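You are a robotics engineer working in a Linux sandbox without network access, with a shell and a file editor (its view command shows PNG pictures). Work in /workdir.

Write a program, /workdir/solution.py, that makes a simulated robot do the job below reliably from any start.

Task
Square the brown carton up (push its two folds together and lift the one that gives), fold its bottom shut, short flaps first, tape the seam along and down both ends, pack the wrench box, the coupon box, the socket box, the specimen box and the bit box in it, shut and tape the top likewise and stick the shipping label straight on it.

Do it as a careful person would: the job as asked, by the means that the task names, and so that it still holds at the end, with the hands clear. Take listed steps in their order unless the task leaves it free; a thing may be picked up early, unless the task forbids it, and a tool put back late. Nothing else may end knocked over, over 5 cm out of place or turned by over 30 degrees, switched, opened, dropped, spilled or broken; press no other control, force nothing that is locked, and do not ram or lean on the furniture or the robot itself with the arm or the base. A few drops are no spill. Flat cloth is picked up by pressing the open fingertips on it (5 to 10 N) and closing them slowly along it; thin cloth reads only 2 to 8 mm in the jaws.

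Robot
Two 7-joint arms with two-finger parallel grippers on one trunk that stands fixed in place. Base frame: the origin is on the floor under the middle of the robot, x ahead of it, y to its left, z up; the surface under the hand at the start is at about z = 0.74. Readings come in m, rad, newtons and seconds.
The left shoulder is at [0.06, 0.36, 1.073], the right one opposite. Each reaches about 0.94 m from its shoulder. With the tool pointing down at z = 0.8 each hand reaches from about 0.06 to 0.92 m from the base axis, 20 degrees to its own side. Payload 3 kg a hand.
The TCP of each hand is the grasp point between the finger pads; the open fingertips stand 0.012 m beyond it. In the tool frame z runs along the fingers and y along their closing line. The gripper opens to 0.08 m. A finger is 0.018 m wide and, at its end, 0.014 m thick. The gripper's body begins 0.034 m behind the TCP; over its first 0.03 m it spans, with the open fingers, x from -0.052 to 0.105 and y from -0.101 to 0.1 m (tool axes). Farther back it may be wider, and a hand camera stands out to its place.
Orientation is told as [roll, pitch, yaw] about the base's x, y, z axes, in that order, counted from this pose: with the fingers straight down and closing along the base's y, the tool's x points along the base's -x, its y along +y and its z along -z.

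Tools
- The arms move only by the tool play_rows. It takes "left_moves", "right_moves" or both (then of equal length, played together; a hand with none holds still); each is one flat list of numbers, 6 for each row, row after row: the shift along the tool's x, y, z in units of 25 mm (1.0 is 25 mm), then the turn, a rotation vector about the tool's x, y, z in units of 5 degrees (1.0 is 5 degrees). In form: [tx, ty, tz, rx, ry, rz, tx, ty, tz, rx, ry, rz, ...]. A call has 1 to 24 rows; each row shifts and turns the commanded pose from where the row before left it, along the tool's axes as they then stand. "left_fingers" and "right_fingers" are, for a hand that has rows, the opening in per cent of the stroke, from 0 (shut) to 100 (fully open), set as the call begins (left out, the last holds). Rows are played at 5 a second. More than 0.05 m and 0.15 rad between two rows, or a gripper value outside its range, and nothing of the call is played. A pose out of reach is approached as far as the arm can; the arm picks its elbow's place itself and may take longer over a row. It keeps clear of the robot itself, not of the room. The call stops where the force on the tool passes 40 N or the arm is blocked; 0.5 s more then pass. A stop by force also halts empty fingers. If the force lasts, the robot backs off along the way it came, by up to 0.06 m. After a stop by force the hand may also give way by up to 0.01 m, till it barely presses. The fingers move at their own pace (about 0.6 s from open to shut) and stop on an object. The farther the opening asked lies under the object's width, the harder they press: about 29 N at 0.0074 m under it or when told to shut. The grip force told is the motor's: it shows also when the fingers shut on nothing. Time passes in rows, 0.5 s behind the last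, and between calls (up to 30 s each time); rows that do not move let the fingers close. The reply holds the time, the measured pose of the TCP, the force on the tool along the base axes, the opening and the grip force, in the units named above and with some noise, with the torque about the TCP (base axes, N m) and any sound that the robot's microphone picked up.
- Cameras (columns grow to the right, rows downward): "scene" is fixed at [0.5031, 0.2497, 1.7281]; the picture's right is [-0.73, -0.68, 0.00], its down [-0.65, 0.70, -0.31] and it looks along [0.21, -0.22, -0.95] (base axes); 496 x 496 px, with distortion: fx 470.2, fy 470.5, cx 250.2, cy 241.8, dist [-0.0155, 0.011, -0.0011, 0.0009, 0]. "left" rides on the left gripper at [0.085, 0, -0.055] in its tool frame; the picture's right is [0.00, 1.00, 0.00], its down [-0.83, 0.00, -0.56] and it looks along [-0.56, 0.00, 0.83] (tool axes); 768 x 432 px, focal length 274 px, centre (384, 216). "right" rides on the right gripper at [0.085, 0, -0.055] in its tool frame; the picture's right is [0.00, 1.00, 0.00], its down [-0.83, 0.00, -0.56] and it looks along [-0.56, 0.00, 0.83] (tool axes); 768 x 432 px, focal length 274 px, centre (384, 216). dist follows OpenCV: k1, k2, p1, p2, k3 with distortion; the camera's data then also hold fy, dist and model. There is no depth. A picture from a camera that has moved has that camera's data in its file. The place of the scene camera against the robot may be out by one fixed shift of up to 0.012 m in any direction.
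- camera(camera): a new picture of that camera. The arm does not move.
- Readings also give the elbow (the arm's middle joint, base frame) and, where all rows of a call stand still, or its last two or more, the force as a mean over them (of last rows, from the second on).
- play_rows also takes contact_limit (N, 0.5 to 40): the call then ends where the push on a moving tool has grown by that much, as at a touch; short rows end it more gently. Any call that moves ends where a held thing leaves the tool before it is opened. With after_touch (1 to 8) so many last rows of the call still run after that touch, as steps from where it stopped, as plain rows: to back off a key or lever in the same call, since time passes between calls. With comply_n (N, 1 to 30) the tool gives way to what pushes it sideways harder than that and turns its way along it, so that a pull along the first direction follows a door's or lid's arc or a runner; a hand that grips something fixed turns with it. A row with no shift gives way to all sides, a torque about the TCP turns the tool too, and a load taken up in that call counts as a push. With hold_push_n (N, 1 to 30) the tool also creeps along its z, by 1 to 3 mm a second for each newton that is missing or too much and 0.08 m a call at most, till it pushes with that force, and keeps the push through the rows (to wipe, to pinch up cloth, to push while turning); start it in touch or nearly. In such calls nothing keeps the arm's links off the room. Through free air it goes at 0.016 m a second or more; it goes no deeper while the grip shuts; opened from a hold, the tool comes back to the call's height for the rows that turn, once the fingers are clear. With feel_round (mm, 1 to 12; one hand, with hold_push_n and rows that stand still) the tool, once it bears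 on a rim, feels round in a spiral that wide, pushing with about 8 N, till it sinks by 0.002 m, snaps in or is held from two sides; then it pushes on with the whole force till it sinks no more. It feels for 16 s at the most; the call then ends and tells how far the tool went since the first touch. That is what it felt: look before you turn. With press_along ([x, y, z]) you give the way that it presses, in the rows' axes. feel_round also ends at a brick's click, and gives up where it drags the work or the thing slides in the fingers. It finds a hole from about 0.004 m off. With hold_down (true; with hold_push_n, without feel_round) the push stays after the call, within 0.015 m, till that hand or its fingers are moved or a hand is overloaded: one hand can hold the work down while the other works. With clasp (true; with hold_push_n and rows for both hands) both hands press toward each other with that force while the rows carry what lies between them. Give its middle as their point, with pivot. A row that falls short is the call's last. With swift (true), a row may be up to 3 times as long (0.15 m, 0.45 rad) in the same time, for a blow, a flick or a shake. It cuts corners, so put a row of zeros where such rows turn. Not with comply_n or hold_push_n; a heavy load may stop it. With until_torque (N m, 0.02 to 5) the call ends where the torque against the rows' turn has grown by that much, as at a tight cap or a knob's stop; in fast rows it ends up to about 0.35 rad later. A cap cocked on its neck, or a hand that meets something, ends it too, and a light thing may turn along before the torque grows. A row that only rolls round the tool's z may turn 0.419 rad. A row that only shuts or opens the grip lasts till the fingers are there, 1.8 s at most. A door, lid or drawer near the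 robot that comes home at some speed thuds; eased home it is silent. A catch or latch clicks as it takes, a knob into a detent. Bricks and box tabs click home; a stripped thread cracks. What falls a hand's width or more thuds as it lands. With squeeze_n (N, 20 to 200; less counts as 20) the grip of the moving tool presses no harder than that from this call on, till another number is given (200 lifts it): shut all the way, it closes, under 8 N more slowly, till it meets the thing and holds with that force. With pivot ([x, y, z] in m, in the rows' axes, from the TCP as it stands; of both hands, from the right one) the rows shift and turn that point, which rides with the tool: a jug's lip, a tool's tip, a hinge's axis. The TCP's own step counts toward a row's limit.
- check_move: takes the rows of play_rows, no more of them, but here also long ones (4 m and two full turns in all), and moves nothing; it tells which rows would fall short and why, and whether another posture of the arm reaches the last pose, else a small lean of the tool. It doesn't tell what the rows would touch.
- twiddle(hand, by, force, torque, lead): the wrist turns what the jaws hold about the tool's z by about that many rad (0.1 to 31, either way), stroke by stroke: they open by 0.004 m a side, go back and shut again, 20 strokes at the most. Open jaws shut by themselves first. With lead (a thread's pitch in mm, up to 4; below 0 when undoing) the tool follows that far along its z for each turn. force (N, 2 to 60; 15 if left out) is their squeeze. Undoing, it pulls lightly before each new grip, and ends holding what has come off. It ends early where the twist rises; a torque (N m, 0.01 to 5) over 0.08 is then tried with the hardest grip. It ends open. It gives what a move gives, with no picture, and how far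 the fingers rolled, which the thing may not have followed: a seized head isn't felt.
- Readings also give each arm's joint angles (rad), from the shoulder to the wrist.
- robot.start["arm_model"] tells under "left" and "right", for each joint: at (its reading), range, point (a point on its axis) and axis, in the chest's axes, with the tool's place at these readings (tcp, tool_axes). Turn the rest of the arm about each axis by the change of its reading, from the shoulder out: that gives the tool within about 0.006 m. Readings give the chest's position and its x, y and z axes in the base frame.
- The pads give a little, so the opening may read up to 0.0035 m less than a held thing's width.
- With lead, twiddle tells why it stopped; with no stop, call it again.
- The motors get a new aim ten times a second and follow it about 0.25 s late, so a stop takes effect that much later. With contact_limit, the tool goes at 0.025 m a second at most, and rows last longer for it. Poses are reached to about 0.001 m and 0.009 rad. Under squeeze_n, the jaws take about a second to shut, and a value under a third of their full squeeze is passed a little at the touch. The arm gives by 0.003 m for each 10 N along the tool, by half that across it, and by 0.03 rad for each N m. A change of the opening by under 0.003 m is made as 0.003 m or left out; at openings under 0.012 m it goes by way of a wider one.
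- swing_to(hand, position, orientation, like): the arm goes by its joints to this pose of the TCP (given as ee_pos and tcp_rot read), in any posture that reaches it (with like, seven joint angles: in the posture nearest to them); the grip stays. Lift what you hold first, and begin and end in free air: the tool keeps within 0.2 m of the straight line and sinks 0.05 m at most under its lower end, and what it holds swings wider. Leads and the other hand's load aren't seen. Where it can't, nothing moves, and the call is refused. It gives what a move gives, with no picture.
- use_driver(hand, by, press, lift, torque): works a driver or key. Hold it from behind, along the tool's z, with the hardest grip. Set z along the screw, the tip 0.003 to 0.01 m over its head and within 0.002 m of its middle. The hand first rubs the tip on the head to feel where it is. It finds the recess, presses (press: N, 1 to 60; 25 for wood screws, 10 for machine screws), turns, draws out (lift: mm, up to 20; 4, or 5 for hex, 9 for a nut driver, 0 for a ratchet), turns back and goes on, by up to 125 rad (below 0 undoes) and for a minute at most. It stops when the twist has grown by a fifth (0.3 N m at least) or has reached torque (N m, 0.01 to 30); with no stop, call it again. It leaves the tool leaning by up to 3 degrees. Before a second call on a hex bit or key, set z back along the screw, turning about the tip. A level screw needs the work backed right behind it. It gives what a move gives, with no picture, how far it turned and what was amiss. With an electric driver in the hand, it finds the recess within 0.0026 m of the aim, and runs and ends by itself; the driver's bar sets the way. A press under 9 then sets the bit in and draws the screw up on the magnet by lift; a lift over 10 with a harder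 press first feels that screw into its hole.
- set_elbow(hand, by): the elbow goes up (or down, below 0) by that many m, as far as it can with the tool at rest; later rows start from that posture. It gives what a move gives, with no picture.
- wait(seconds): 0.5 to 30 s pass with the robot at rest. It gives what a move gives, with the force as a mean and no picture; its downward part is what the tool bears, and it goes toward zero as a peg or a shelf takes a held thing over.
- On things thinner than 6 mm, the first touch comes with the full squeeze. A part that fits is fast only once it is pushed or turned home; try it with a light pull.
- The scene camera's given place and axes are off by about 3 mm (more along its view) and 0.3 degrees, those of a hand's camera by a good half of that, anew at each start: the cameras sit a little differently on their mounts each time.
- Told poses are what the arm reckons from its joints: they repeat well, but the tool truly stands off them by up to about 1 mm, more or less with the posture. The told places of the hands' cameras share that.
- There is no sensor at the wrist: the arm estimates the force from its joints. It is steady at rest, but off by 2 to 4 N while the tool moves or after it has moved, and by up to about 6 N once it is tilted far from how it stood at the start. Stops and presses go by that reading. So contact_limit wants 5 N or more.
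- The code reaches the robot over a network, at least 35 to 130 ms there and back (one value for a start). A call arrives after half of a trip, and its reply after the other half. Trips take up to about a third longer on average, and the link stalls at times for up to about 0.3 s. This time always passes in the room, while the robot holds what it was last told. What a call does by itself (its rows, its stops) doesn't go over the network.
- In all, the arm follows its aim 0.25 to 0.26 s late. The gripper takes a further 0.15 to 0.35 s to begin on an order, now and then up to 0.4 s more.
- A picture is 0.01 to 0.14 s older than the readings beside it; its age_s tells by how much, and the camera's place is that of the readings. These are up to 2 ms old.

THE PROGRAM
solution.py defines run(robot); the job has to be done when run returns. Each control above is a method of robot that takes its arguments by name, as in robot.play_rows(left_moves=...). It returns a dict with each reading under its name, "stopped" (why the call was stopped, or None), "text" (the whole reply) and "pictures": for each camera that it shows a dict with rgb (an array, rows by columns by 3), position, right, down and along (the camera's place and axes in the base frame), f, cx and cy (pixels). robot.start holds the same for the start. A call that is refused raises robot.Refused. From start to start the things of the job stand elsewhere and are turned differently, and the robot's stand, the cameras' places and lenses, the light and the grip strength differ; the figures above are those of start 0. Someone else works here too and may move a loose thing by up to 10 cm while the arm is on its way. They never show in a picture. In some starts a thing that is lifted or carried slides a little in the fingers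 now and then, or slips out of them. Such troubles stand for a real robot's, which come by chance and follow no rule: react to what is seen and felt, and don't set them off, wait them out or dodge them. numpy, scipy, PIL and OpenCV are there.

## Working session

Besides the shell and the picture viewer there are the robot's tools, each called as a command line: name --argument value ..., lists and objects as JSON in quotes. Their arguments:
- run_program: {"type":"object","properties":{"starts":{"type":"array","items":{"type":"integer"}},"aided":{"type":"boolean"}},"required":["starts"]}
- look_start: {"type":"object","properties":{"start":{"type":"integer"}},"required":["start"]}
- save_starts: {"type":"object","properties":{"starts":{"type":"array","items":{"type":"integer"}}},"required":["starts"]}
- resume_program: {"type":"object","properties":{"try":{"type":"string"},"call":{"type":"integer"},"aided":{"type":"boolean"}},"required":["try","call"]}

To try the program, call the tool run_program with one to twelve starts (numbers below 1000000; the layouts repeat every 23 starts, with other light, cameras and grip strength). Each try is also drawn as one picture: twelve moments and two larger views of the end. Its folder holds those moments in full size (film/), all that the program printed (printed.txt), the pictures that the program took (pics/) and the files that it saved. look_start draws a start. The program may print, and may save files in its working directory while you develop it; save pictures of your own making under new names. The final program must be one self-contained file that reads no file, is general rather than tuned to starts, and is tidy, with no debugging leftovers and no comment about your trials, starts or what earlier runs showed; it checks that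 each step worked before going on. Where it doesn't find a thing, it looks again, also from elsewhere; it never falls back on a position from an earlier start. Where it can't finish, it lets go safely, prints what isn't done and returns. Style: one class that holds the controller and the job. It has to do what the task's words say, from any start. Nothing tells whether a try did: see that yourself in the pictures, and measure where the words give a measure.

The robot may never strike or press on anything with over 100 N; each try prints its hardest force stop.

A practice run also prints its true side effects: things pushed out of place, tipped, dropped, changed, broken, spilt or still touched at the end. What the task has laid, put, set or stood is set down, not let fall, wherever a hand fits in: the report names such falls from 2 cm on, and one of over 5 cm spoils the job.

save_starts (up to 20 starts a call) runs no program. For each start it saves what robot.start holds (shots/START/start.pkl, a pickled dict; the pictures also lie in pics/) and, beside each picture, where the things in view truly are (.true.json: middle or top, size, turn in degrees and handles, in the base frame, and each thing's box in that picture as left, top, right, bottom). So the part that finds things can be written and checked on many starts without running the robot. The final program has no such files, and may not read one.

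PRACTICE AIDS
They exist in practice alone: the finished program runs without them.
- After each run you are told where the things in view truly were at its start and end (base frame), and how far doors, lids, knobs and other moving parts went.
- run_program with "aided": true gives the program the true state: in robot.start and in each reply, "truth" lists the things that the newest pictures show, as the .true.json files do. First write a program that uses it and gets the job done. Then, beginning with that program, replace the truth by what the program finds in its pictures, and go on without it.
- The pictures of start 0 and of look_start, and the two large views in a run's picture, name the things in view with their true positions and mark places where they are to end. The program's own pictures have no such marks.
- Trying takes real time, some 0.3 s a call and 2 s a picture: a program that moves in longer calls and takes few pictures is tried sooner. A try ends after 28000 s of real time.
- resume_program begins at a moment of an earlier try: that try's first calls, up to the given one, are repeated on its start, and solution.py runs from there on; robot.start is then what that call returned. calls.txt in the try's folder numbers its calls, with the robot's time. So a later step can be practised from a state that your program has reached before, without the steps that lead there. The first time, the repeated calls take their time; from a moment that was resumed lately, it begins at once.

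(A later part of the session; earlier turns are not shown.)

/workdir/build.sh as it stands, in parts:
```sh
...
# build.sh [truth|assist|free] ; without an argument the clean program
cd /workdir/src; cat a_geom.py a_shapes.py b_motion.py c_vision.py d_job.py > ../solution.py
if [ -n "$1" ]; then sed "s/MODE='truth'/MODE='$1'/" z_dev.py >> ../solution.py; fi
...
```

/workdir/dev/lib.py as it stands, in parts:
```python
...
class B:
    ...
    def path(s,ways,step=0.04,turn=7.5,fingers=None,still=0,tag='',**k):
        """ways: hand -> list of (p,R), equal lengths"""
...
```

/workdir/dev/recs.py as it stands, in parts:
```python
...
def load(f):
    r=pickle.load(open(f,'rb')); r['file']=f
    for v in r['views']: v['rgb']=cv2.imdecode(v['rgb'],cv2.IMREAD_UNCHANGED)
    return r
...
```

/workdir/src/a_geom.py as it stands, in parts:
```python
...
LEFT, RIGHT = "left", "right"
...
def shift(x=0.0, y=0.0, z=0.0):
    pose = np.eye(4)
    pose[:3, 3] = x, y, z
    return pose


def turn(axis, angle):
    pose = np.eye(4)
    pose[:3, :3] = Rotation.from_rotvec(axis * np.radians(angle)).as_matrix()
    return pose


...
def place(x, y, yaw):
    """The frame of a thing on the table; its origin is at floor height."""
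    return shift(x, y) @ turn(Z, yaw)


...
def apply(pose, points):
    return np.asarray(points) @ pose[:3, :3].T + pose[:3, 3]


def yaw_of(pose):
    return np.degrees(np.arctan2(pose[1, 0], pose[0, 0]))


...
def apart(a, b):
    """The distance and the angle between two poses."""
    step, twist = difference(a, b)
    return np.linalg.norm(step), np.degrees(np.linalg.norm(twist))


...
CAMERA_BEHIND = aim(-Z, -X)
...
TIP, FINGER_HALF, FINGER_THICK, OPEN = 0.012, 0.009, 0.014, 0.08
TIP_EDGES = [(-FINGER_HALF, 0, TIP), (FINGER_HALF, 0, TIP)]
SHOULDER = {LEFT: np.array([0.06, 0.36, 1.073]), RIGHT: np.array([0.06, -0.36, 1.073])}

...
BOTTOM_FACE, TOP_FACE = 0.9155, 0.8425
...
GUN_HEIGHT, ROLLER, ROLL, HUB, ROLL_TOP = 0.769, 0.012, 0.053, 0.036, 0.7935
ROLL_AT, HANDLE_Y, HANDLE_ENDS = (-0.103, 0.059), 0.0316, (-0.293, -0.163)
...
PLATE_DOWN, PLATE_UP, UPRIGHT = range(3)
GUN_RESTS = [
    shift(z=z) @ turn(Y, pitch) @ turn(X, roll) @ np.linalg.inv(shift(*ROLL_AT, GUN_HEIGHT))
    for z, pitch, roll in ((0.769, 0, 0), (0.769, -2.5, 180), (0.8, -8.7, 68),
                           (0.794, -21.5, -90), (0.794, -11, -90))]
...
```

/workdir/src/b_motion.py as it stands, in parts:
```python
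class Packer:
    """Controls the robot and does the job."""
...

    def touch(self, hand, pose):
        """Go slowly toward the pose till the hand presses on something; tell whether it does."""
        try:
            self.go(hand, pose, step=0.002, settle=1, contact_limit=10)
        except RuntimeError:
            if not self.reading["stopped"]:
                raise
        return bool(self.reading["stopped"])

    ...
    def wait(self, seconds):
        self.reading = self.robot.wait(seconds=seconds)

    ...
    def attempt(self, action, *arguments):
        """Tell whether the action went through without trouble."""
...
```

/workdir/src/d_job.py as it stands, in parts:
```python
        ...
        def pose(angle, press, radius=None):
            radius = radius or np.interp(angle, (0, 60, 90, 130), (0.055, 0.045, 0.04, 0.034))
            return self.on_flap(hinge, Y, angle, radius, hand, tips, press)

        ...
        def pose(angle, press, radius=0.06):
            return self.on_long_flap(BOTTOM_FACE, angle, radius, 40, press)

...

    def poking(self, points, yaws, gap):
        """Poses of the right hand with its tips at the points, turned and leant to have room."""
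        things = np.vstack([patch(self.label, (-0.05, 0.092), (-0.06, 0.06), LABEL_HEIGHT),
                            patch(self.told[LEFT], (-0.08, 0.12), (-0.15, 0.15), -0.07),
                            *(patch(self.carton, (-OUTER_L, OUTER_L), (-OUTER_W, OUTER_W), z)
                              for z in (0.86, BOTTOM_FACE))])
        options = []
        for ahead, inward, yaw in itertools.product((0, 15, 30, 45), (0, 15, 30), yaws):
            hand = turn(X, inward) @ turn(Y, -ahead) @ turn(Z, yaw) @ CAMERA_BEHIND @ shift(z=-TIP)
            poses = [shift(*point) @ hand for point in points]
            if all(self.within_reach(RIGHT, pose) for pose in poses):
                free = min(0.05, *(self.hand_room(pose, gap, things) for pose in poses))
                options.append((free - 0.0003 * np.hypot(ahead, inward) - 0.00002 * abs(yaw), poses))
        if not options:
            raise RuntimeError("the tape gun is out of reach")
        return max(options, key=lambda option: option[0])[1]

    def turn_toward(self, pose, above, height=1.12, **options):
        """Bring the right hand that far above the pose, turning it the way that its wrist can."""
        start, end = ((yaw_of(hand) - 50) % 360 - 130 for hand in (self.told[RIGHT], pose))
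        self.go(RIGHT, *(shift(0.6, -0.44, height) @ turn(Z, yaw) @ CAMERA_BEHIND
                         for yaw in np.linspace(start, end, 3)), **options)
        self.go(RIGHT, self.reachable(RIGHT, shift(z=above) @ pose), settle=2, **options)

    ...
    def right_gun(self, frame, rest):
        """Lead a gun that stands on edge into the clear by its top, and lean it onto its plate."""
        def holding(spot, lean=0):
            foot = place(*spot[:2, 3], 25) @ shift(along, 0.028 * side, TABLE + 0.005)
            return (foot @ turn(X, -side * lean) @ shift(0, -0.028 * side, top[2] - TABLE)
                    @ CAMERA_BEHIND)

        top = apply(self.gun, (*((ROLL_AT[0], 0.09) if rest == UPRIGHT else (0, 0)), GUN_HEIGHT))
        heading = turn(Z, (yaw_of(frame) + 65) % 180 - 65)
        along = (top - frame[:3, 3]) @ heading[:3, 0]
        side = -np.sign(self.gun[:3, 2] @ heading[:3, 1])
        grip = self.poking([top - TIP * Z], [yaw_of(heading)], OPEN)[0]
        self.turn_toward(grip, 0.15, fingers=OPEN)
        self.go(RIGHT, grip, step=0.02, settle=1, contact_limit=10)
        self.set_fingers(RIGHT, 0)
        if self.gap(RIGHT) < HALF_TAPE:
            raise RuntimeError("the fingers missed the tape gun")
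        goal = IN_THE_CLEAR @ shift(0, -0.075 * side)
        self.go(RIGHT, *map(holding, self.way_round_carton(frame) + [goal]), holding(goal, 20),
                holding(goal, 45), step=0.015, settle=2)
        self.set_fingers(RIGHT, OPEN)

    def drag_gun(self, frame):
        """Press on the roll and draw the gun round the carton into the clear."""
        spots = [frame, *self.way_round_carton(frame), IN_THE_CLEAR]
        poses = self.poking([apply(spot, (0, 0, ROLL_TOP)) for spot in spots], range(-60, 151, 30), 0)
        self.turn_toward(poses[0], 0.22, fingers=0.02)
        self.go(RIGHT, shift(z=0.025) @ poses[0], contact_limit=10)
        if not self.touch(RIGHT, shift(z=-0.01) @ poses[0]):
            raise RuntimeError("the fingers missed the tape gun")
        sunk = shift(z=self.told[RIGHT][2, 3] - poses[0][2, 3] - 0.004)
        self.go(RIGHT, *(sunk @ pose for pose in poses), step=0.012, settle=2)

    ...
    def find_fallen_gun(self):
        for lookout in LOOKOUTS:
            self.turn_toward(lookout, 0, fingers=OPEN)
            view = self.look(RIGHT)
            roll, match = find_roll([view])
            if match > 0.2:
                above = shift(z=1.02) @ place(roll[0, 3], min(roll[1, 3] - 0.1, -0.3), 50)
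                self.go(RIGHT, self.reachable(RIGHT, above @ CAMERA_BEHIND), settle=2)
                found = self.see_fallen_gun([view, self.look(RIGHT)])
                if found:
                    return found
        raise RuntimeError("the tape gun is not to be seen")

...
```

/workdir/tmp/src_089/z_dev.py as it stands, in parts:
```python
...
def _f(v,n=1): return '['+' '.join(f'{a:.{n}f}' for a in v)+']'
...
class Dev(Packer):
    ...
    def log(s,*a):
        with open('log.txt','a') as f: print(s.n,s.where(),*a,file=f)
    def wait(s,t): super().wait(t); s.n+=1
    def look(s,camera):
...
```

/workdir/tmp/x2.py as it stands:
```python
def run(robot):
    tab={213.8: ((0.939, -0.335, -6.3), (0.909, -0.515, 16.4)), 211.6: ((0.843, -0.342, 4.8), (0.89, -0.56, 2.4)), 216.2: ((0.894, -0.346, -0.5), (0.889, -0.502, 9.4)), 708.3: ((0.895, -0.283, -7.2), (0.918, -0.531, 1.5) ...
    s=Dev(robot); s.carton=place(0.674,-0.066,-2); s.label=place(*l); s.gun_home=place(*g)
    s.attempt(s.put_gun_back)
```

```bash
cd /workdir && grep -v "look " runs/090_start121/log.txt | cut -c1-135 | head -50; python3 - <<'EOF'
import pickle
s=pickle.load(open('shots/0/start.pkl','rb'))
for j in s['arm_model']['right']['joints'] if 'joints' in s['arm_model']['right'] else [s['arm_model']['right']]: print(j)
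EOF
```

```text
1 leave_seam:1025 217s r e[-0.5 -0.6 -0.4] F[-4 -0 -1] g0.0/16 q[-0.4 0.3 0.1 2.0 1.4 1.8 0.7]
2 leave_seam:1028 221s r e[0.6 -0.7 0.1] F[-0 1 -0] g0.0/16 q[-0.2 0.2 0.0 2.1 -0.0 0.8 -0.1]
3 turn_toward:1063 223s r e[-0.1 -0.2 -0.6] F[0 0 0] g80.0/0 q[-0.2 -0.0 0.0 2.0 0.0 1.2 -0.2]
4 turn_toward:1065 224s r e[0.2 -0.7 -0.1] F[-0 1 0] g80.0/0 q[-0.1 -0.1 0.0 2.2 0.0 1.1 -0.1]
6 find_fallen_gun:1145 228s r e[-0.6 0.8 -0.3] F[-1 0 0] g80.0/0 q[-0.0 0.8 0.2 1.0 -0.1 1.3 -0.8]
8 turn_toward:1063 262s r e[0.3 -0.9 -0.2] F[-1 -1 0] g80.0/0 q[-0.2 -0.0 0.1 2.0 0.0 1.2 -0.5]
9 turn_toward:1065 264s r e[0.4 -0.7 -0.5] F[-2 2 1] g80.0/0 q[-0.2 0.4 0.2 1.7 0.5 1.1 -0.6]
10 right_gun:1084 271s r e[0.2 -1.0 -0.6] F[-2 1 0] g80.0/0 q[-0.2 0.6 0.2 1.8 0.5 0.8 -0.7]
11 right_gun:1085 273s r e[0.3 -0.4 0.2] F[-3 2 0] g48.1/20 q[-0.2 0.6 0.2 1.8 0.5 0.8 -0.7]
12 right_gun:1089 274s r e[117.1 241.7 -5.4] F[-1 -0 -1] g0.0/16 q[-0.1 0.5 0.2 1.9 0.5 0.8 -0.7] stopped in row 3 (right hand): the he
13 withdraw:538 276s r e[-0.2 0.0 0.2] F[-1 -0 -1] g15.0/0 q[-0.1 0.5 0.2 1.9 0.5 0.8 -0.7]
14 withdraw:539 277s r e[0.2 -0.3 -0.2] F[-0 0 -1] g15.0/0 q[-0.2 0.5 0.2 1.9 0.5 0.9 -0.7]
15 withdraw:540 278s r e[0.4 0.2 -0.7] F[-1 -0 -1] g15.0/0 q[-0.2 0.3 0.2 1.8 0.4 1.0 -0.6]
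16 turn_toward:1063 281s r e[-0.2 0.4 -0.6] F[0 1 1] g80.0/0 q[-0.2 -0.0 0.1 2.0 0.0 1.2 -0.1]
17 turn_toward:1065 282s r e[-0.2 0.3 0.3] F[-0 0 -0] g80.0/0 q[-0.2 -0.1 0.1 2.2 0.0 1.1 -0.1]
19 find_fallen_gun:1145 286s r e[0.4 -0.1 -0.1] F[-0 -0 0] g80.0/0 q[-0.1 0.7 0.2 1.2 -0.1 1.3 -0.7]
21 turn_toward:1063 319s r e[-1.1 0.2 0.0] F[1 1 1] g20.4/0 q[-0.3 -0.0 0.1 2.0 0.0 1.2 -1.7]
22 turn_toward:1065 322s r e[-0.3 -0.2 -0.2] F[-1 0 -1] g20.4/0 q[-0.2 0.4 0.4 1.8 0.7 0.3 -1.9]
23 drag_gun:1098 330s r e[-0.2 -0.0 -0.7] F[-1 1 0] g20.4/0 q[-0.3 0.9 0.6 1.8 0.7 0.0 -2.2]
24 touch:523 333s r e[-0.3 0.2 26.8] F[-2 2 0] g20.4/0 q[-0.3 0.9 0.6 1.8 0.7 0.0 -2.2] stopped in row 9 (right hand): the force on the
25 drag_gun:1102 338s r e[0.2 1.9 2.5] F[-2 5 10] g19.4/0 q[-1.1 0.8 1.0 2.3 0.6 -0.0 -2.5]
26 drag_gun:1102 340s r e[0.2 2.0 2.6] F[-2 5 11] g19.4/0 q[-1.2 0.8 0.9 2.2 0.6 0.1 -2.5]
27 withdraw:538 342s r e[1.3 1.8 5.6] F[-1 1 7] g33.1/0 q[-1.2 0.8 0.9 2.2 0.6 0.1 -2.5]
28 withdraw:539 344s r e[-0.2 -0.7 -1.7] F[-2 0 -1] g34.3/0 q[-1.3 0.7 1.0 2.3 0.6 0.1 -2.5]
29 withdraw:540 345s r e[-1.6 -0.8 -1.7] F[-2 -1 -1] g34.3/0 q[-1.6 0.3 1.4 2.3 0.8 0.5 -2.4]
30 turn_toward:1063 349s r e[-1.5 -1.1 -1.3] F[-1 -0 1] g80.0/0 q[-1.8 -0.8 1.4 1.9 0.8 1.4 -0.7]
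31 turn_toward:1065 351s r e[-1.4 -1.3 -1.9] F[0 0 0] g80.0/0 q[-1.6 -0.9 1.3 2.2 0.8 1.4 -0.7]
33 turn_toward:1063 354s r e[-0.1 0.1 0.9] F[-1 2 -0] g80.0/0 q[-1.8 -0.6 1.4 2.0 0.6 1.3 -1.4]
34 turn_toward:1065 356s r e[0.5 0.6 0.5] F[1 1 -0] g80.0/0 q[-2.5 -0.6 1.9 2.0 0.7 1.0 -1.7]
36 find_fallen_gun:1145 359s r e[-0.2 -0.2 0.4] F[-1 1 -1] g80.0/0 q[-2.4 -0.7 1.9 1.8 0.7 1.2 -1.6]
38 turn_toward:1063 391s r e[-0.7 -0.3 -0.3] F[-0 -0 0] g60.1/0 q[-1.8 -0.6 1.4 2.0 0.6 1.3 -1.3]
39 turn_toward:1065 393s r e[0.3 -0.4 -0.3] F[-2 0 -1] g60.1/0 q[-2.2 -0.8 1.9 1.8 0.8 1.1 -1.2]
40 grip_handle:992 395s r e[1.1 0.0 0.4] F[-1 2 1] g60.1/0 q[-2.3 -1.0 2.2 1.8 1.0 0.9 -1.3]
41 grip_handle:993 397s r e[1.2 -0.2 0.3] F[-1 0 1] g60.1/0 q[-2.4 -1.0 2.2 1.8 1.1 0.9 -1.4]
42 grip_handle:994 399s r e[0.9 0.1 0.3] F[-1 1 0] g22.1/21 q[-2.4 -1.0 2.2 1.8 1.1 0.9 -1.4]
43 turn_gun:1116 402s r e[1.1 -0.2 0.2] F[-1 1 -6] g22.0/22 q[-2.2 -0.8 2.0 1.9 0.9 1.1 -1.3]
44 turn_toward:1063 407s r e[0.5 0.3 -0.9] F[-1 1 -4] g22.0/21 q[-2.3 -0.4 2.2 2.2 0.4 0.8 -3.5]
45 turn_toward:1063 408s r e[0.4 -0.2 -1.3] F[-0 0 -5] g22.0/21 q[-2.4 -0.3 2.2 2.2 0.4 0.7 -3.6]
46 turn_toward:1065 410s r e[2.8 4.8 8.4] F[2 0 -1] g22.0/21 q[-2.9 -0.4 2.7 2.3 0.4 0.5 -3.7] right hand out of reach, approached as f
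47 lay_gun_down:1033 415s r e[0.5 -0.9 -1.4] F[-0 1 -1] g22.0/21 q[-2.6 -1.2 2.1 1.5 1.0 1.1 -1.0]
48 lay_gun_down:1033 416s r e[0.0 -0.1 -2.2] F[1 -0 -1] g22.0/21 q[-2.7 -1.2 2.2 1.5 1.1 1.1 -1.0]
49 touch:523 419s r e[-0.1 -0.7 2.6] F[-1 1 -2] g22.0/21 q[-2.7 -1.2 2.2 1.5 1.1 1.1 -1.1] stopped in row 8 (right hand): the force on 
50 lay_gun_down:1035 420s r e[-0.2 -0.4 0.0] F[-1 1 -0] g60.1/0 q[-2.7 -1.2 2.2 1.5 1.1 1.1 -1.0]
51 lay_gun_down:1036 421s r e[0.1 -0.3 -0.3] F[-0 1 -2] g60.1/0 q[-2.6 -1.1 2.1 1.5 1.1 1.1 -1.0]
52 find_gun:982 424s r e[0.0 -0.8 -0.1] F[-0 0 0] g80.0/0 q[-2.5 -1.0 2.0 1.7 1.0 1.1 -1.1]
53 find_gun:984 gun ok [35 50] [35 62] [0.551 -0.554] -164.1 moved [-358 -39] 
54 find_gun:982 442s r e[-1.2 1.8 -5.6] F[0 1 -1] g80.0/0 q[-2.9 -0.6 2.5 1.6 0.4 1.1 -3.6] right hand out of reach, approached as far 
55 withdraw:538 443s r e[-0.1 0.3 -0.1] F[0 1 -1] g80.0/0 q[-2.9 -0.6 2.5 1.6 0.4 1.1 -3.6]
56 withdraw:539 444s r e[-0.7 0.5 -0.2] F[-0 0 -1] g80.0/0 q[-2.8 -0.6 2.4 1.5 0.4 1.2 -3.6]
57 withdraw:540 445s r e[-0.7 0.4 -0.4] F[-0 0 -1] g80.0/0 q[-2.8 -0.6 2.4 1.5 0.4 1.2 -3.6]
{'at': [0.22131, 0.17401, 0.07208, 2.03348, -0.01606, 0.93358, 0.30351], 'range': [[-2.86234, 2.86234], [-1.72788, 1.72788], [-2.86234, 2.86234], [0.10472, 3.03687], [-2.86234, 2.86234], [-0.57596, 3.12414], [-3.64774, 2.07694]], 'point': [[0.06, -0.36, 0.0], [0.06, -0.36, 0.0], [0.1134, -0.348, 0.3112], [0.1912, -0.3244, 0.297], [0.5332, -0.2193, 0.1351], [0.5332, -0.2193, 0.1351], [0.6174, -0.1931, 0.0282]], 'axis': [[0.0, 0.0, 1.0], [-0.2195, 0.9756, 0.0], [0.169, 0.038, 0.9849], [-0.2882, 0.9575, 0.0125], [0.768, 0.2389, -0.5942], [-0.2974, 0.9548, -0.0004], [0.0009, -0.0001, -1.0]], 'slides': [False, False, False, False, False, False, False], 'tcp': [0.6175, -0.1931, -0.0718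], 'tool_axes': [[-1.0, 0.0015, -0.0009], [0.0015, 1.0, -0.0001], [0.0009, -0.0001, -1.0]]}
```

View /workdir/runs/090_start121/film.png

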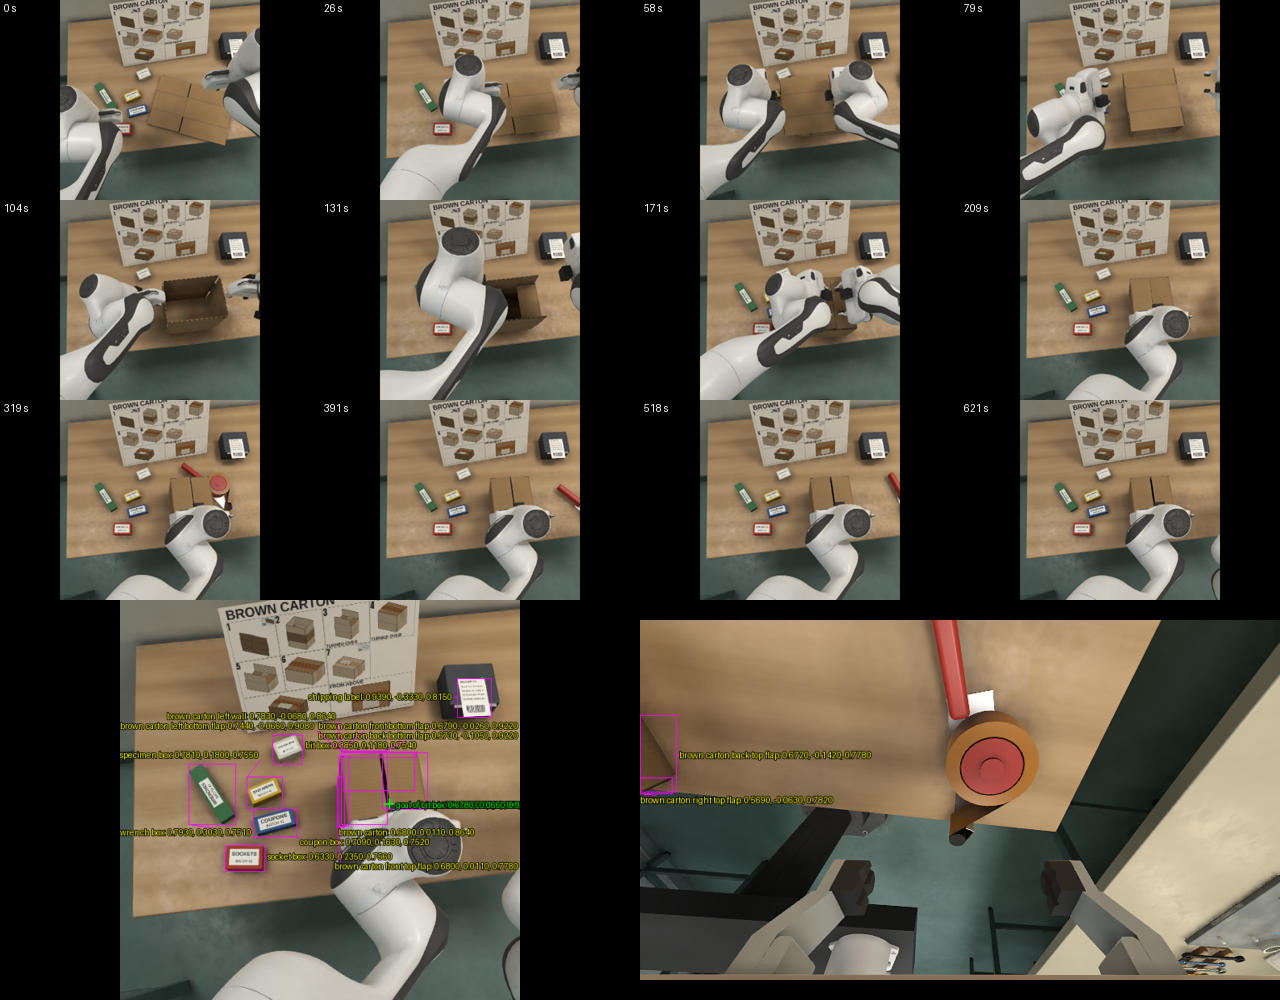

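```bash
cd /workdir && python3 - <<'EOF'
import sys,re; sys.path.insert(0,'dev'); from ed import sub
sub('d_job.py','def poking(self, points, yaws, gap):','def poking(self, points, yaws=range(-60, 151, 30), gap=0, enough=0.05):')
sub('d_job.py','free = min(0.05, *(','free = min(enough, *(')
sub('d_job.py','[yaw_of(heading)], OPEN)[0]','[yaw_of(heading)], OPEN, 0.01)[0]')
sub('d_job.py',', range(-60, 151, 30), 0)\n        self.turn_toward(poses[0], 0.22',')\n        self.turn_toward(poses[0], 0.22')
sub('b_motion.py','''    def touch(self, hand, pose):''','''    def unwind(self, hand):
        """Give the arm its usual posture again, with the hand in free air."""
        self.reading = self.robot.swing_to(hand=hand, position=list(self.reading[hand + "_ee_pos"]),
                                           orientation=list(self.reading[hand + "_tcp_rot"]),
                                           like=ELBOW_UP)
        self.told[hand] = self.pose(hand)

    def touch(self, hand, pose):''')
sub('a_geom.py','''SHOULDER = {''','''ELBOW_UP = [0.0, 0.0, 0.0, 2.0, 0.0, 1.2, 0.0]
SHOULDER = {''')
sub('d_job.py','''            self.turn_toward(lookout, 0, fingers=OPEN)
''','''            self.turn_toward(lookout, 0, fingers=OPEN)
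            self.attempt(self.unwind, RIGHT)
''')
s=open('src/z_dev.py').read()
s=s.replace("    def wait(s,t):","    def unwind(s,h):\n        q=s.reading[h+'_joint angles']; p=s.pose(h); s.n+=1; super().unwind(h); s.log('unwind',_f(q),_f(s.reading[h+'_joint angles']),apart(p,s.pose(h)),s.reading['clock'],s.reading['text'].split('\\n')[-1][:100])\n    def wait(s,t):")
open('src/z_dev.py','w').write(s)
EOF
./build.sh dev tmp/x2.py; cat > tmp/h6.py <<'EOF'
import sys; sys.path.insert(0,'/workdir')
from solution import *
p=Packer.__new__(Packer); p.carton=place(0.674,-0.066,-2)
p.told={LEFT:p.carton @ shift(-0.065, 0, BOTTOM_FACE + 0.009) @ turn(Y, -16) @ CAMERA_BEHIND}
for fr,rest,lab in ((place(0.799,-0.24,-160),4,(0.939,-0.335,-6)),(place(0.854,-0.207,171),4,(0.894,-0.346,0)),(place(0.775,-0.299,-131),3,(0.843,-0.342,5)),(place(0.818,-0.528,8),2,(0.895,-0.283,-7))):
    p.label=place(*lab); p.gun=fr@GUN_RESTS[rest]
    top = apply(p.gun, (*((ROLL_AT[0], 0.09) if rest == UPRIGHT else (0, 0)), GUN_HEIGHT))
    g=p.poking([top-TIP*Z],[(yaw_of(fr)+65)%180-65],OPEN,0.01)[0]
    print(top.round(3),g[:3,2].round(2),g[:3,1].round(2))
EOF
python3 tmp/h6.py
```

```text
[ 0.715 -0.271  0.872] [ 0.  0. -1.] [-0.34  0.94  0.  ]
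[ 0.765 -0.193  0.872] [ 0.    0.5  -0.87] [0.16 0.86 0.49]
[ 0.726 -0.355  0.887] [ 0.  0. -1.] [-0.75  0.66  0.  ]
[ 0.812 -0.517  0.828] [ 0.  0. -1.] [-0.14  0.99  0.  ]
```

resume_program --try "089_start121" --call 87

```text
start 121: the program ran to its end; ended at 236 s after 9 calls; force stops 0; side effects: sp carton back bottom is still touched; sp carton front bottom is still touched; picture: runs/091_start121/film.png
truly, at the start (base frame, m): brown carton middle [0.72, -0.015, 0.742], turned -112.0 degrees; wrench box middle [0.793, 0.303, 0.751], turned 28.0 degrees; brown carton inside top [0.681, 0.001, 0.818], turned -112.0 degrees; coupon box middle [0.709, 0.163, 0.752], turned -81.0 degrees; socket box middle [0.633, 0.235, 0.756], turned -97.0 degrees; specimen box middle [0.781, 0.18, 0.755], turned -72.0 degrees; bit box middle [0.885, 0.118, 0.754], turned -72.0 degrees; shipping label middle [0.939, -0.333, 0.815], turned -94.0 degrees; brown carton back wall middle [0.663, -0.154, 0.751], turned to 178.0 degrees (shut 90.0, open 0.0); brown carton back top flap middle [0.743, -0.186, 0.751], turned to 0.0 degrees (shut 90.0, open 0.0); brown carton back bottom flap middle [0.583, -0.122, 0.751], turned to 0.0 degrees (shut 90.0, open 0.0); brown carton left bottom flap middle [0.654, 0.044, 0.748], turned to 0.0 degrees (shut 90.0, open 0.0); brown carton front top flap middle [0.8, -0.048, 0.742], turned to 0.0 degrees (shut 90.0, open 0.0); brown carton left wall middle [0.731, 0.013, 0.748], turned to 2.0 degrees (shut 90.0, open 0.0); brown carton front bottom flap middle [0.64, 0.017, 0.742], turned to 0.0 degrees (shut 90.0, open 0.0); brown carton left top flap middle [0.807, -0.018, 0.748], turned to 0.0 degrees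 (shut 90.0, open 0.0)
truly, at the end (base frame, m): brown carton middle [0.677, 0.012, 0.864], turned 178.0 degrees; wrench box middle [0.793, 0.303, 0.751], turned 28.0 degrees; brown carton inside top [0.675, -0.065, 0.906], turned 178.0 degrees; coupon box middle [0.709, 0.163, 0.752], turned -81.0 degrees; socket box middle [0.633, 0.235, 0.756], turned -97.0 degrees; specimen box middle [0.781, 0.18, 0.755], turned -72.0 degrees; bit box middle [0.885, 0.118, 0.754], turned -72.0 degrees; shipping label middle [0.939, -0.333, 0.815], turned -94.0 degrees; brown carton right bottom flap middle [0.604, -0.063, 0.907], turned to 92.3 degrees (shut 90.0, open 0.0); brown carton back bottom flap middle [0.67, -0.103, 0.912], turned to 89.6 degrees (shut 90.0, open 0.0); brown carton front bottom flap middle [0.676, -0.026, 0.912], turned to 89.7 degrees (shut 90.0, open 0.0); brown carton right wall middle [0.566, -0.061, 0.864], turned to 88.6 degrees (shut 90.0, open 0.0); brown carton back wall middle [0.669, -0.141, 0.864], turned to 91.4 degrees (shut 90.0, open 0.0); brown carton left bottom flap middle [0.742, -0.066, 0.907], turned to 91.1 degrees (shut 90.0, open 0.0); brown carton right top flap middle [0.566, -0.061, 0.781], turned to 0.0 degrees (shut 90.0, open 0.0); brown carton back top flap middle [0.669, -0.14, 0.778], turned to 1.5 degrees (shut 90.0, open 0.0)
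truly, parts that move: brown carton back wall turns from 90 (shut) to 0 (open) degrees: 178 at the start, 91.3 to 178 on the way, 91.4 at the end; brown carton back top flap turns from 90 (shut) to 0 (open) degrees: 0 at the start, 0 to 1.5 on the way, 1.5 at the end; brown carton back bottom flap turns from 90 (shut) to 0 (open) degrees: 0 at the start, 0 to 89.7 on the way, 89.6 at the end; brown carton left bottom flap turns from 90 (shut) to 0 (open) degrees: 0 at the start, 0 to 91.1 on the way, 91.1 at the end; brown carton front top flap turns from 90 (shut) to 0 (open) degrees: 0 at the start, 0 to 0 on the way, 0 at the end; brown carton left wall turns from 90 (shut) to 0 (open) degrees: 2 at the start, 2 to 2 on the way, 2 at the end; brown carton front bottom flap turns from 90 (shut) to 0 (open) degrees: 0 at the start, 0 to 89.8 on the way, 89.7 at the end; brown carton left top flap turns from 90 (shut) to 0 (open) degrees: 0 at the start, 0 to 0 on the way, 0 at the end
G21;
```

```bash
cd /workdir && cut -c1-150 runs/091_start121/log.txt; sed -n 84,92p runs/091_start121/calls.txt; sed -n 84,92p runs/090_start121/calls.txt
```

```text
1 leave_seam:1033 217s r e[-0.8 -0.4 2.5] F[-3 1 -5] g22.0/21 q[-0.4 0.3 0.1 2.0 1.4 1.8 0.7]
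2 leave_seam:1036 221s r e[0.5 -1.3 2.5] F[-1 1 -4] g22.0/21 q[-0.1 0.2 -0.0 2.1 -0.0 0.8 -0.1]
3 lay_gun_down:1041 224s r e[0.2 -2.2 3.3] F[-1 1 -4] g22.0/21 q[-0.2 0.8 -0.0 1.6 0.0 0.7 -0.6]
4 touch:531 226s r e[0.9 -2.7 2.9] F[-0 -1 -4] g22.0/21 q[-0.2 0.9 -0.0 1.6 0.0 0.7 -0.6]
5 lay_gun_down:1043 228s r e[0.6 -2.2 2.9] F[0 -1 -0] g60.1/0 q[-0.2 0.9 -0.0 1.6 0.0 0.7 -0.6]
6 lay_gun_down:1044 229s r e[1.3 -1.9 3.7] F[-2 1 0] g60.1/0 q[-0.2 0.8 -0.0 1.6 0.0 0.8 -0.6]
7 find_gun:990 232s r e[1.5 -1.1 3.7] F[-1 0 1] g80.0/0 q[-0.2 0.6 -0.0 1.7 0.0 0.8 -0.6]
8 find_gun:992 look right
8 find_gun:992 gun ok [33 78] [0.911 -0.520] 16.2 moved [2 -5] 
9 lay_gun_down:1047 236s r e[-0.2 0.2 -0.3] F[-0 1 0] g80.0/0 q[-0.2 0.6 -0.0 1.6 0.0 1.0 -0.5]
84 204.9 s play_rows
85 205.0 s camera
86 208.6 s play_rows
87 214.0 s play_rows
88 217.2 s play_rows
89 221.1 s play_rows
90 223.5 s play_rows
91 225.8 s play_rows
92 227.6 s play_rows
84 204.9 s play_rows
85 205.0 s camera
86 208.6 s play_rows
87 213.8 s play_rows
88 217.0 s play_rows
89 220.8 s play_rows
90 222.8 s play_rows
91 224.2 s play_rows
92 224.3 s camera
```

resume_program --try "087_start35" --call 93

```text
start 35: the program ran to its end; ended at 500 s after 74 calls; force stops 0; side effects: sp carton back bottom is still touched; sp carton front bottom is still touched; picture: runs/092_start35/film.png
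truly, at the start (base frame, m): brown carton middle [0.72, -0.01, 0.742], turned -90.0 degrees; wrench box middle [0.755, 0.295, 0.751], turned 1.0 degrees; brown carton inside top [0.678, -0.01, 0.818], turned -90.0 degrees; coupon box middle [0.71, 0.195, 0.752], turned -92.0 degrees; socket box middle [0.625, 0.195, 0.756], turned -87.0 degrees; specimen box middle [0.79, 0.195, 0.755], turned -86.0 degrees; bit box middle [0.87, 0.195, 0.754], turned -93.0 degrees; shipping label middle [0.893, -0.345, 0.815], turned -90.0 degrees; brown carton back bottom flap middle [0.634, -0.16, 0.751], turned to 0.0 degrees (shut 90.0, open 0.0); brown carton back wall middle [0.72, -0.16, 0.751], turned to 178.0 degrees (shut 90.0, open 0.0); brown carton back top flap middle [0.806, -0.16, 0.751], turned to 0.0 degrees (shut 90.0, open 0.0); brown carton front bottom flap middle [0.634, -0.01, 0.742], turned to 0.0 degrees (shut 90.0, open 0.0); brown carton left bottom flap middle [0.638, 0.02, 0.748], turned to 0.0 degrees (shut 90.0, open 0.0); brown carton left wall middle [0.72, 0.02, 0.748], turned to 2.0 degrees (shut 90.0, open 0.0); brown carton front top flap middle [0.806, -0.01, 0.742], turned to 0.0 degrees (shut 90.0, open 0.0); red tape gun middle [0.744, -0.476, 0.769], turned 10.0 degrees
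truly, at the end (base frame, m): brown carton middle [0.68, 0.009, 0.864], turned -180.0 degrees; wrench box middle [0.755, 0.295, 0.751], turned 1.0 degrees; brown carton inside top [0.68, -0.067, 0.906], turned -180.0 degrees; coupon box middle [0.71, 0.195, 0.752], turned -92.0 degrees; socket box middle [0.625, 0.195, 0.756], turned -87.0 degrees; specimen box middle [0.79, 0.195, 0.755], turned -86.0 degrees; bit box middle [0.87, 0.195, 0.754], turned -93.0 degrees; shipping label middle [0.893, -0.345, 0.815], turned -90.0 degrees; brown carton right bottom flap middle [0.608, -0.069, 0.906], turned to 93.0 degrees (shut 90.0, open 0.0); brown carton back bottom flap middle [0.674, -0.106, 0.917], turned to 82.5 degrees (shut 90.0, open 0.0); brown carton right wall middle [0.57, -0.068, 0.864], turned to 87.5 degrees (shut 90.0, open 0.0); brown carton front bottom flap middle [0.68, -0.028, 0.917], turned to 82.9 degrees (shut 90.0, open 0.0); brown carton back wall middle [0.674, -0.144, 0.864], turned to 92.5 degrees (shut 90.0, open 0.0); brown carton left bottom flap middle [0.746, -0.066, 0.906], turned to 92.9 degrees (shut 90.0, open 0.0); brown carton right top flap middle [0.57, -0.067, 0.781], turned to -0.0 degrees (shut 90.0, open 0.0); brown carton back top flap middle [0.674, -0.142, 0.778], turned to 2.5 degrees (shut 90.0, open 0.0)
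truly, parts that move: brown carton back bottom flap turns from 90 (shut) to 0 (open) degrees: 0 at the start, 0 to 89.9 on the way, 82.5 at the end; brown carton back wall turns from 90 (shut) to 0 (open) degrees: 178 at the start, 91.7 to 178 on the way, 92.5 at the end; brown carton back top flap turns from 90 (shut) to 0 (open) degrees: 0 at the start, 0 to 3.1 on the way, 2.5 at the end; brown carton front bottom flap turns from 90 (shut) to 0 (open) degrees: 0 at the start, 0 to 90.2 on the way, 82.9 at the end; brown carton left bottom flap turns from 90 (shut) to 0 (open) degrees: 0 at the start, 0 to 93.1 on the way, 92.9 at the end; brown carton left wall turns from 90 (shut) to 0 (open) degrees: 2 at the start, 2 to 88.2 on the way, 87.7 at the end; brown carton front top flap turns from 90 (shut) to 0 (open) degrees: 0 at the start, 0 to 0 on the way, 0 at the end; brown carton right bottom flap turns from 90 (shut) to 0 (open) degrees: 93.3 at the start, 93 to 93.3 on the way, 93 at the end
G0; 6 fallen 3 [0.854 -0.206] 176 None
10 right_gun:1093 stopped in row 2 (right hand): the held thing left the tool; the commanded pose is now the
@ 10 ['recover_gun:1169', 'right_gun:1093', 'set_fingers:538'] Trouble in recover_gun: the move was stopped: stopped in row 2 (right hand): the held thing left the tool; the commanded pose is now the measured one
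19 fallen 0 [0.853 -0.166] -138 None
23 touch:531 stopped in row 13 (right hand): the force on the tool changed by as much as was asked; the
34 fallen 0 [0.650 -0.463] -139 None
60 fallen 0 [0.646 -0.461] 0 None
m [37 165]
```

resume_program --try "078_start54" --call 93

```text
start 54: the program ran to its end; ended at 687 s after 122 calls; force stops 0; side effects: sp carton back bottom is still touched; sp carton front bottom is still touched; picture: runs/093_start54/film.png
truly, at the start (base frame, m): brown carton middle [0.752, -0.014, 0.742], turned -92.0 degrees; wrench box middle [0.783, 0.326, 0.751], turned 4.0 degrees; brown carton inside top [0.71, -0.013, 0.818], turned -92.0 degrees; coupon box middle [0.72, 0.206, 0.752], turned -85.0 degrees; socket box middle [0.625, 0.268, 0.756], turned -79.0 degrees; specimen box middle [0.816, 0.222, 0.755], turned -81.0 degrees; bit box middle [0.883, 0.13, 0.754], turned -111.0 degrees; shipping label middle [0.843, -0.338, 0.815], turned -85.0 degrees; brown carton back bottom flap middle [0.66, -0.161, 0.751], turned to 0.0 degrees (shut 90.0, open 0.0); brown carton back wall middle [0.746, -0.164, 0.751], turned to 178.0 degrees (shut 90.0, open 0.0); brown carton left bottom flap middle [0.671, 0.019, 0.748], turned to 0.0 degrees (shut 90.0, open 0.0); brown carton back top flap middle [0.833, -0.167, 0.751], turned to 0.0 degrees (shut 90.0, open 0.0); label feeder middle [0.876, -0.335, 0.777], turned -85.0 degrees; brown carton left wall middle [0.753, 0.016, 0.748], turned to 2.0 degrees (shut 90.0, open 0.0); brown carton front bottom flap middle [0.666, -0.011, 0.742], turned to 0.0 degrees (shut 90.0, open 0.0); red tape gun middle [0.748, -0.513, 0.769], turned 3.0 degrees
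truly, at the end (base frame, m): brown carton middle [0.669, 0.023, 0.864], turned -173.0 degrees; wrench box middle [0.783, 0.326, 0.751], turned 4.0 degrees; brown carton inside top [0.678, -0.053, 0.906], turned -173.0 degrees; coupon box middle [0.72, 0.206, 0.752], turned -85.0 degrees; socket box middle [0.625, 0.268, 0.756], turned -79.0 degrees; specimen box middle [0.816, 0.222, 0.755], turned -81.0 degrees; bit box middle [0.883, 0.13, 0.754], turned -111.0 degrees; shipping label middle [0.843, -0.338, 0.815], turned -85.0 degrees; brown carton right bottom flap middle [0.607, -0.063, 0.908], turned to 91.0 degrees (shut 90.0, open 0.0); brown carton back bottom flap middle [0.676, -0.093, 0.917], turned to 82.1 degrees (shut 90.0, open 0.0); brown carton front bottom flap middle [0.673, -0.015, 0.917], turned to 82.1 degrees (shut 90.0, open 0.0); brown carton right wall middle [0.569, -0.067, 0.864], turned to 87.4 degrees (shut 90.0, open 0.0); brown carton back wall middle [0.681, -0.13, 0.864], turned to 92.6 degrees (shut 90.0, open 0.0); brown carton left bottom flap middle [0.743, -0.044, 0.908], turned to 90.3 degrees (shut 90.0, open 0.0); brown carton right top flap middle [0.569, -0.066, 0.782], turned to -0.0 degrees (shut 90.0, open 0.0); brown carton back top flap middle [0.681, -0.129, 0.778], turned to 1.5 degrees (shut 90.0, open 0.0)
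truly, parts that move: brown carton back bottom flap turns from 90 (shut) to 0 (open) degrees: 0 at the start, -2.2 to 89.2 on the way, 82.1 at the end; brown carton back wall turns from 90 (shut) to 0 (open) degrees: 178 at the start, 45 to 178 on the way, 92.6 at the end; brown carton left bottom flap turns from 90 (shut) to 0 (open) degrees: 0 at the start, 0 to 150.1 on the way, 90.3 at the end; brown carton back top flap turns from 90 (shut) to 0 (open) degrees: 0 at the start, 0 to 2.8 on the way, 1.5 at the end; brown carton left wall turns from 90 (shut) to 0 (open) degrees: 2 at the start, 2 to 135 on the way, 87.4 at the end; brown carton front bottom flap turns from 90 (shut) to 0 (open) degrees: 0 at the start, 0 to 88.8 on the way, 82.1 at the end; brown carton left top flap turns from 90 (shut) to 0 (open) degrees: 0 at the start, 0 to 0 on the way, -0 at the end; brown carton front top flap turns from 90 (shut) to 0 (open) degrees: 0 at the start, 0 to 1.4 on the way, 0.7 at the end
G0; 6 no fallen gun
12 fallen 3 [0.777 -0.287] -136 None
@ 16 ['recover_gun:1169', 'right_gun:1095'] Trouble in recover_gun: the fingers missed the tape gun
25 fallen 1 [0.754 -0.255] -133 None
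29 touch:531 stopped in row 5 (right hand): the force on the tool changed by as much as was asked; the 
40 fallen 1 [0.643 -0.465] -133 None
66 fallen 1 [0.654 -0.460] 2 None
90 fallen 0 [0.667 -0.537] -23 None
94 touch:531 stopped in row 15 (right hand): the force on the tool changed by as much as was asked; the
108 fallen 0 [0.655 -0.465] -23 None
m [35 165]
```

```bash
cd /workdir; grep unwind runs/092_start35/log.txt | cut -c1-220; d=$(ls -d runs/093*); grep -v "look " $d/log.txt | cut -c1-150 | head -24
```

```text
3 unwind:1662 unwind [0.1 -0.1 -0.2 2.2 -0.0 1.1 -0.1] [-0.1 -0.1 0.0 2.2 0.0 1.1 -0.1] (np.float64(0.0003605551275464054), np.float64(0.0)) 220.1 chest axes: [[1.0, 0.0, 0.0002], [0.0, 1.0, 0.0002], [-0.0002, -0.0002, 1
16 unwind:1662 unwind [-0.2 -0.1 0.1 2.2 0.0 1.1 -0.1] [-0.2 -0.1 0.1 2.2 0.0 1.1 -0.1] (np.float64(0.000223606797750004), np.float64(0.0)) 277.6 chest axes: [[1.0, 0.0, 0.0001], [0.0, 1.0, 0.0], [-0.0001, 0.0, 1.0]]
31 unwind:1662 unwind [-1.6 -0.8 1.3 2.2 0.7 1.3 -0.6] [-0.1 -0.1 0.1 2.2 0.0 1.1 -0.1] (np.float64(0.0007348469228349858), np.float64(0.31368583448608606)) 354.9 chest axes: [[1.0, 0.0001, 0.0001], [-0.0001, 1.0, 0.0], 
53 unwind:1662 unwind [-0.4 -0.1 0.4 2.2 0.1 1.1 -0.1] [-0.2 -0.1 0.1 2.2 0.0 1.1 -0.1] (np.float64(0.00037416573867735293), np.float64(0.0)) 432.1 chest axes: [[1.0, 0.0, 0.0001], [0.0, 1.0, -0.0001], [-0.0001, 0.0001, 
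57 unwind:1662 unwind [-0.3 0.2 -0.2 2.1 0.0 0.8 -1.3] [-0.9 0.3 0.4 2.1 -0.1 0.8 -1.1] (np.float64(0.00014142135623729392), np.float64(0.20658284706560584)) 439.4 chest axes: [[1.0, 0.0, 0.0001], [0.0, 1.0, 0.0], [-0.00
1 turn_toward:1071 213s r e[-0.6 -0.1 0.1] F[2 -2 -1] g80.0/0 q[-0.1 -0.0 -0.1 2.0 -0.0 1.2 -0.1]
2 turn_toward:1073 214s r e[0.3 0.1 0.1] F[4 -0 2] g80.0/0 q[-0.0 -0.1 -0.1 2.2 -0.0 1.1 -0.1]
3 unwind:1662 unwind [-0.0 -0.1 -0.1 2.2 -0.0 1.1 -0.1] [-0.0 -0.1 -0.0 2.2 -0.0 1.1 -0.1] (np.float64(0.0007549834435270947), np.float64(0.1620569234
5 find_fallen_gun:1154 219s r e[0.0 -0.3 0.0] F[1 0 -0] g80.0/0 q[-0.1 0.5 0.1 1.5 -0.1 1.2 -0.9]
7 turn_toward:1071 251s r e[-0.3 -0.1 -0.1] F[1 -0 -2] g80.0/0 q[-0.2 -0.0 0.1 2.0 0.0 1.2 -0.9]
8 turn_toward:1073 253s r e[0.4 -0.9 -0.6] F[4 -2 -1] g80.0/0 q[-0.4 0.2 -0.1 2.1 0.0 0.8 -1.3]
9 unwind:1662 unwind [-0.4 0.2 -0.1 2.1 0.0 0.8 -1.3] [-0.8 0.2 0.3 2.1 -0.1 0.8 -1.2] (np.float64(0.000927361849549552), np.float64(0.0)) 254.4 chest
11 find_fallen_gun:1154 258s r e[-0.7 0.4 0.8] F[2 -1 2] g80.0/0 q[-0.1 0.8 0.4 1.0 -0.3 1.4 -0.7]
13 turn_toward:1071 291s r e[0.7 -0.5 0.1] F[3 -0 0] g80.0/0 q[-0.6 -0.0 0.4 2.0 0.0 1.2 -0.9]
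14 turn_toward:1073 293s r e[0.6 0.1 -0.8] F[2 0 2] g80.0/0 q[-0.4 0.4 0.5 1.6 -0.2 1.1 -0.6]
15 right_gun:1092 300s r e[0.7 0.1 -0.6] F[3 -2 0] g80.0/0 q[-0.3 0.6 0.4 1.7 -0.3 0.8 -0.6]
16 right_gun:1093 302s r e[0.5 -0.1 -0.3] F[3 -0 1] g0.0/17 q[-0.3 0.6 0.4 1.7 -0.3 0.8 -0.6]
17 withdraw:546 303s r e[0.4 -0.1 -0.2] F[3 -0 1] g15.0/0 q[-0.3 0.6 0.4 1.7 -0.3 0.8 -0.6]
18 withdraw:547 305s r e[0.8 -0.0 -0.2] F[2 -1 0] g15.0/0 q[-0.4 0.5 0.4 1.7 -0.3 0.9 -0.6]
19 withdraw:548 306s r e[0.8 -0.0 -0.1] F[3 0 -3] g15.0/0 q[-0.4 0.5 0.5 1.7 -0.2 1.1 -0.6]
20 turn_toward:1071 308s r e[1.3 0.6 -0.5] F[3 -0 1] g80.0/0 q[-0.6 -0.0 0.4 2.0 0.0 1.2 -0.1]
21 turn_toward:1073 310s r e[0.8 -0.4 -0.2] F[3 -0 -1] g80.0/0 q[-0.5 -0.2 0.4 2.2 0.1 1.1 -0.1]
22 unwind:1662 unwind [-0.5 -0.2 0.4 2.2 0.1 1.1 -0.1] [-0.2 -0.1 0.1 2.2 0.0 1.1 -0.1] (np.float64(0.00042426406871199957), np.float64(0.0)) 311.2 ch
24 find_fallen_gun:1154 314s r e[0.2 0.3 -0.1] F[1 -1 2] g80.0/0 q[-0.1 0.5 0.1 1.5 -0.1 1.1 -0.8]
26 turn_toward:1071 349s r e[-0.4 -0.6 0.1] F[2 -1 -1] g20.3/0 q[-0.2 -0.0 0.1 2.0 0.0 1.2 0.7]
27 turn_toward:1073 352s r e[0.1 -0.5 0.3] F[3 -1 1] g20.3/0 q[-0.4 0.4 0.7 1.9 1.5 0.0 -0.6]
28 drag_gun:1106 360s r e[-0.0 -0.5 1.9] F[0 1 4] g20.0/0 q[-0.1 0.7 0.3 1.8 2.4 0.2 -1.5]
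29 touch:531 362s r e[0.2 0.2 35.1] F[2 -1 2] g20.0/0 q[-0.1 0.7 0.3 1.8 2.4 0.2 -1.5] stopped in row 5 (right hand): the force on the tool changed by
30 drag_gun:1110 367s r e[0.5 1.6 3.1] F[3 3 9] g18.5/0 q[-0.4 0.5 0.2 2.2 2.0 0.6 -1.4]
```

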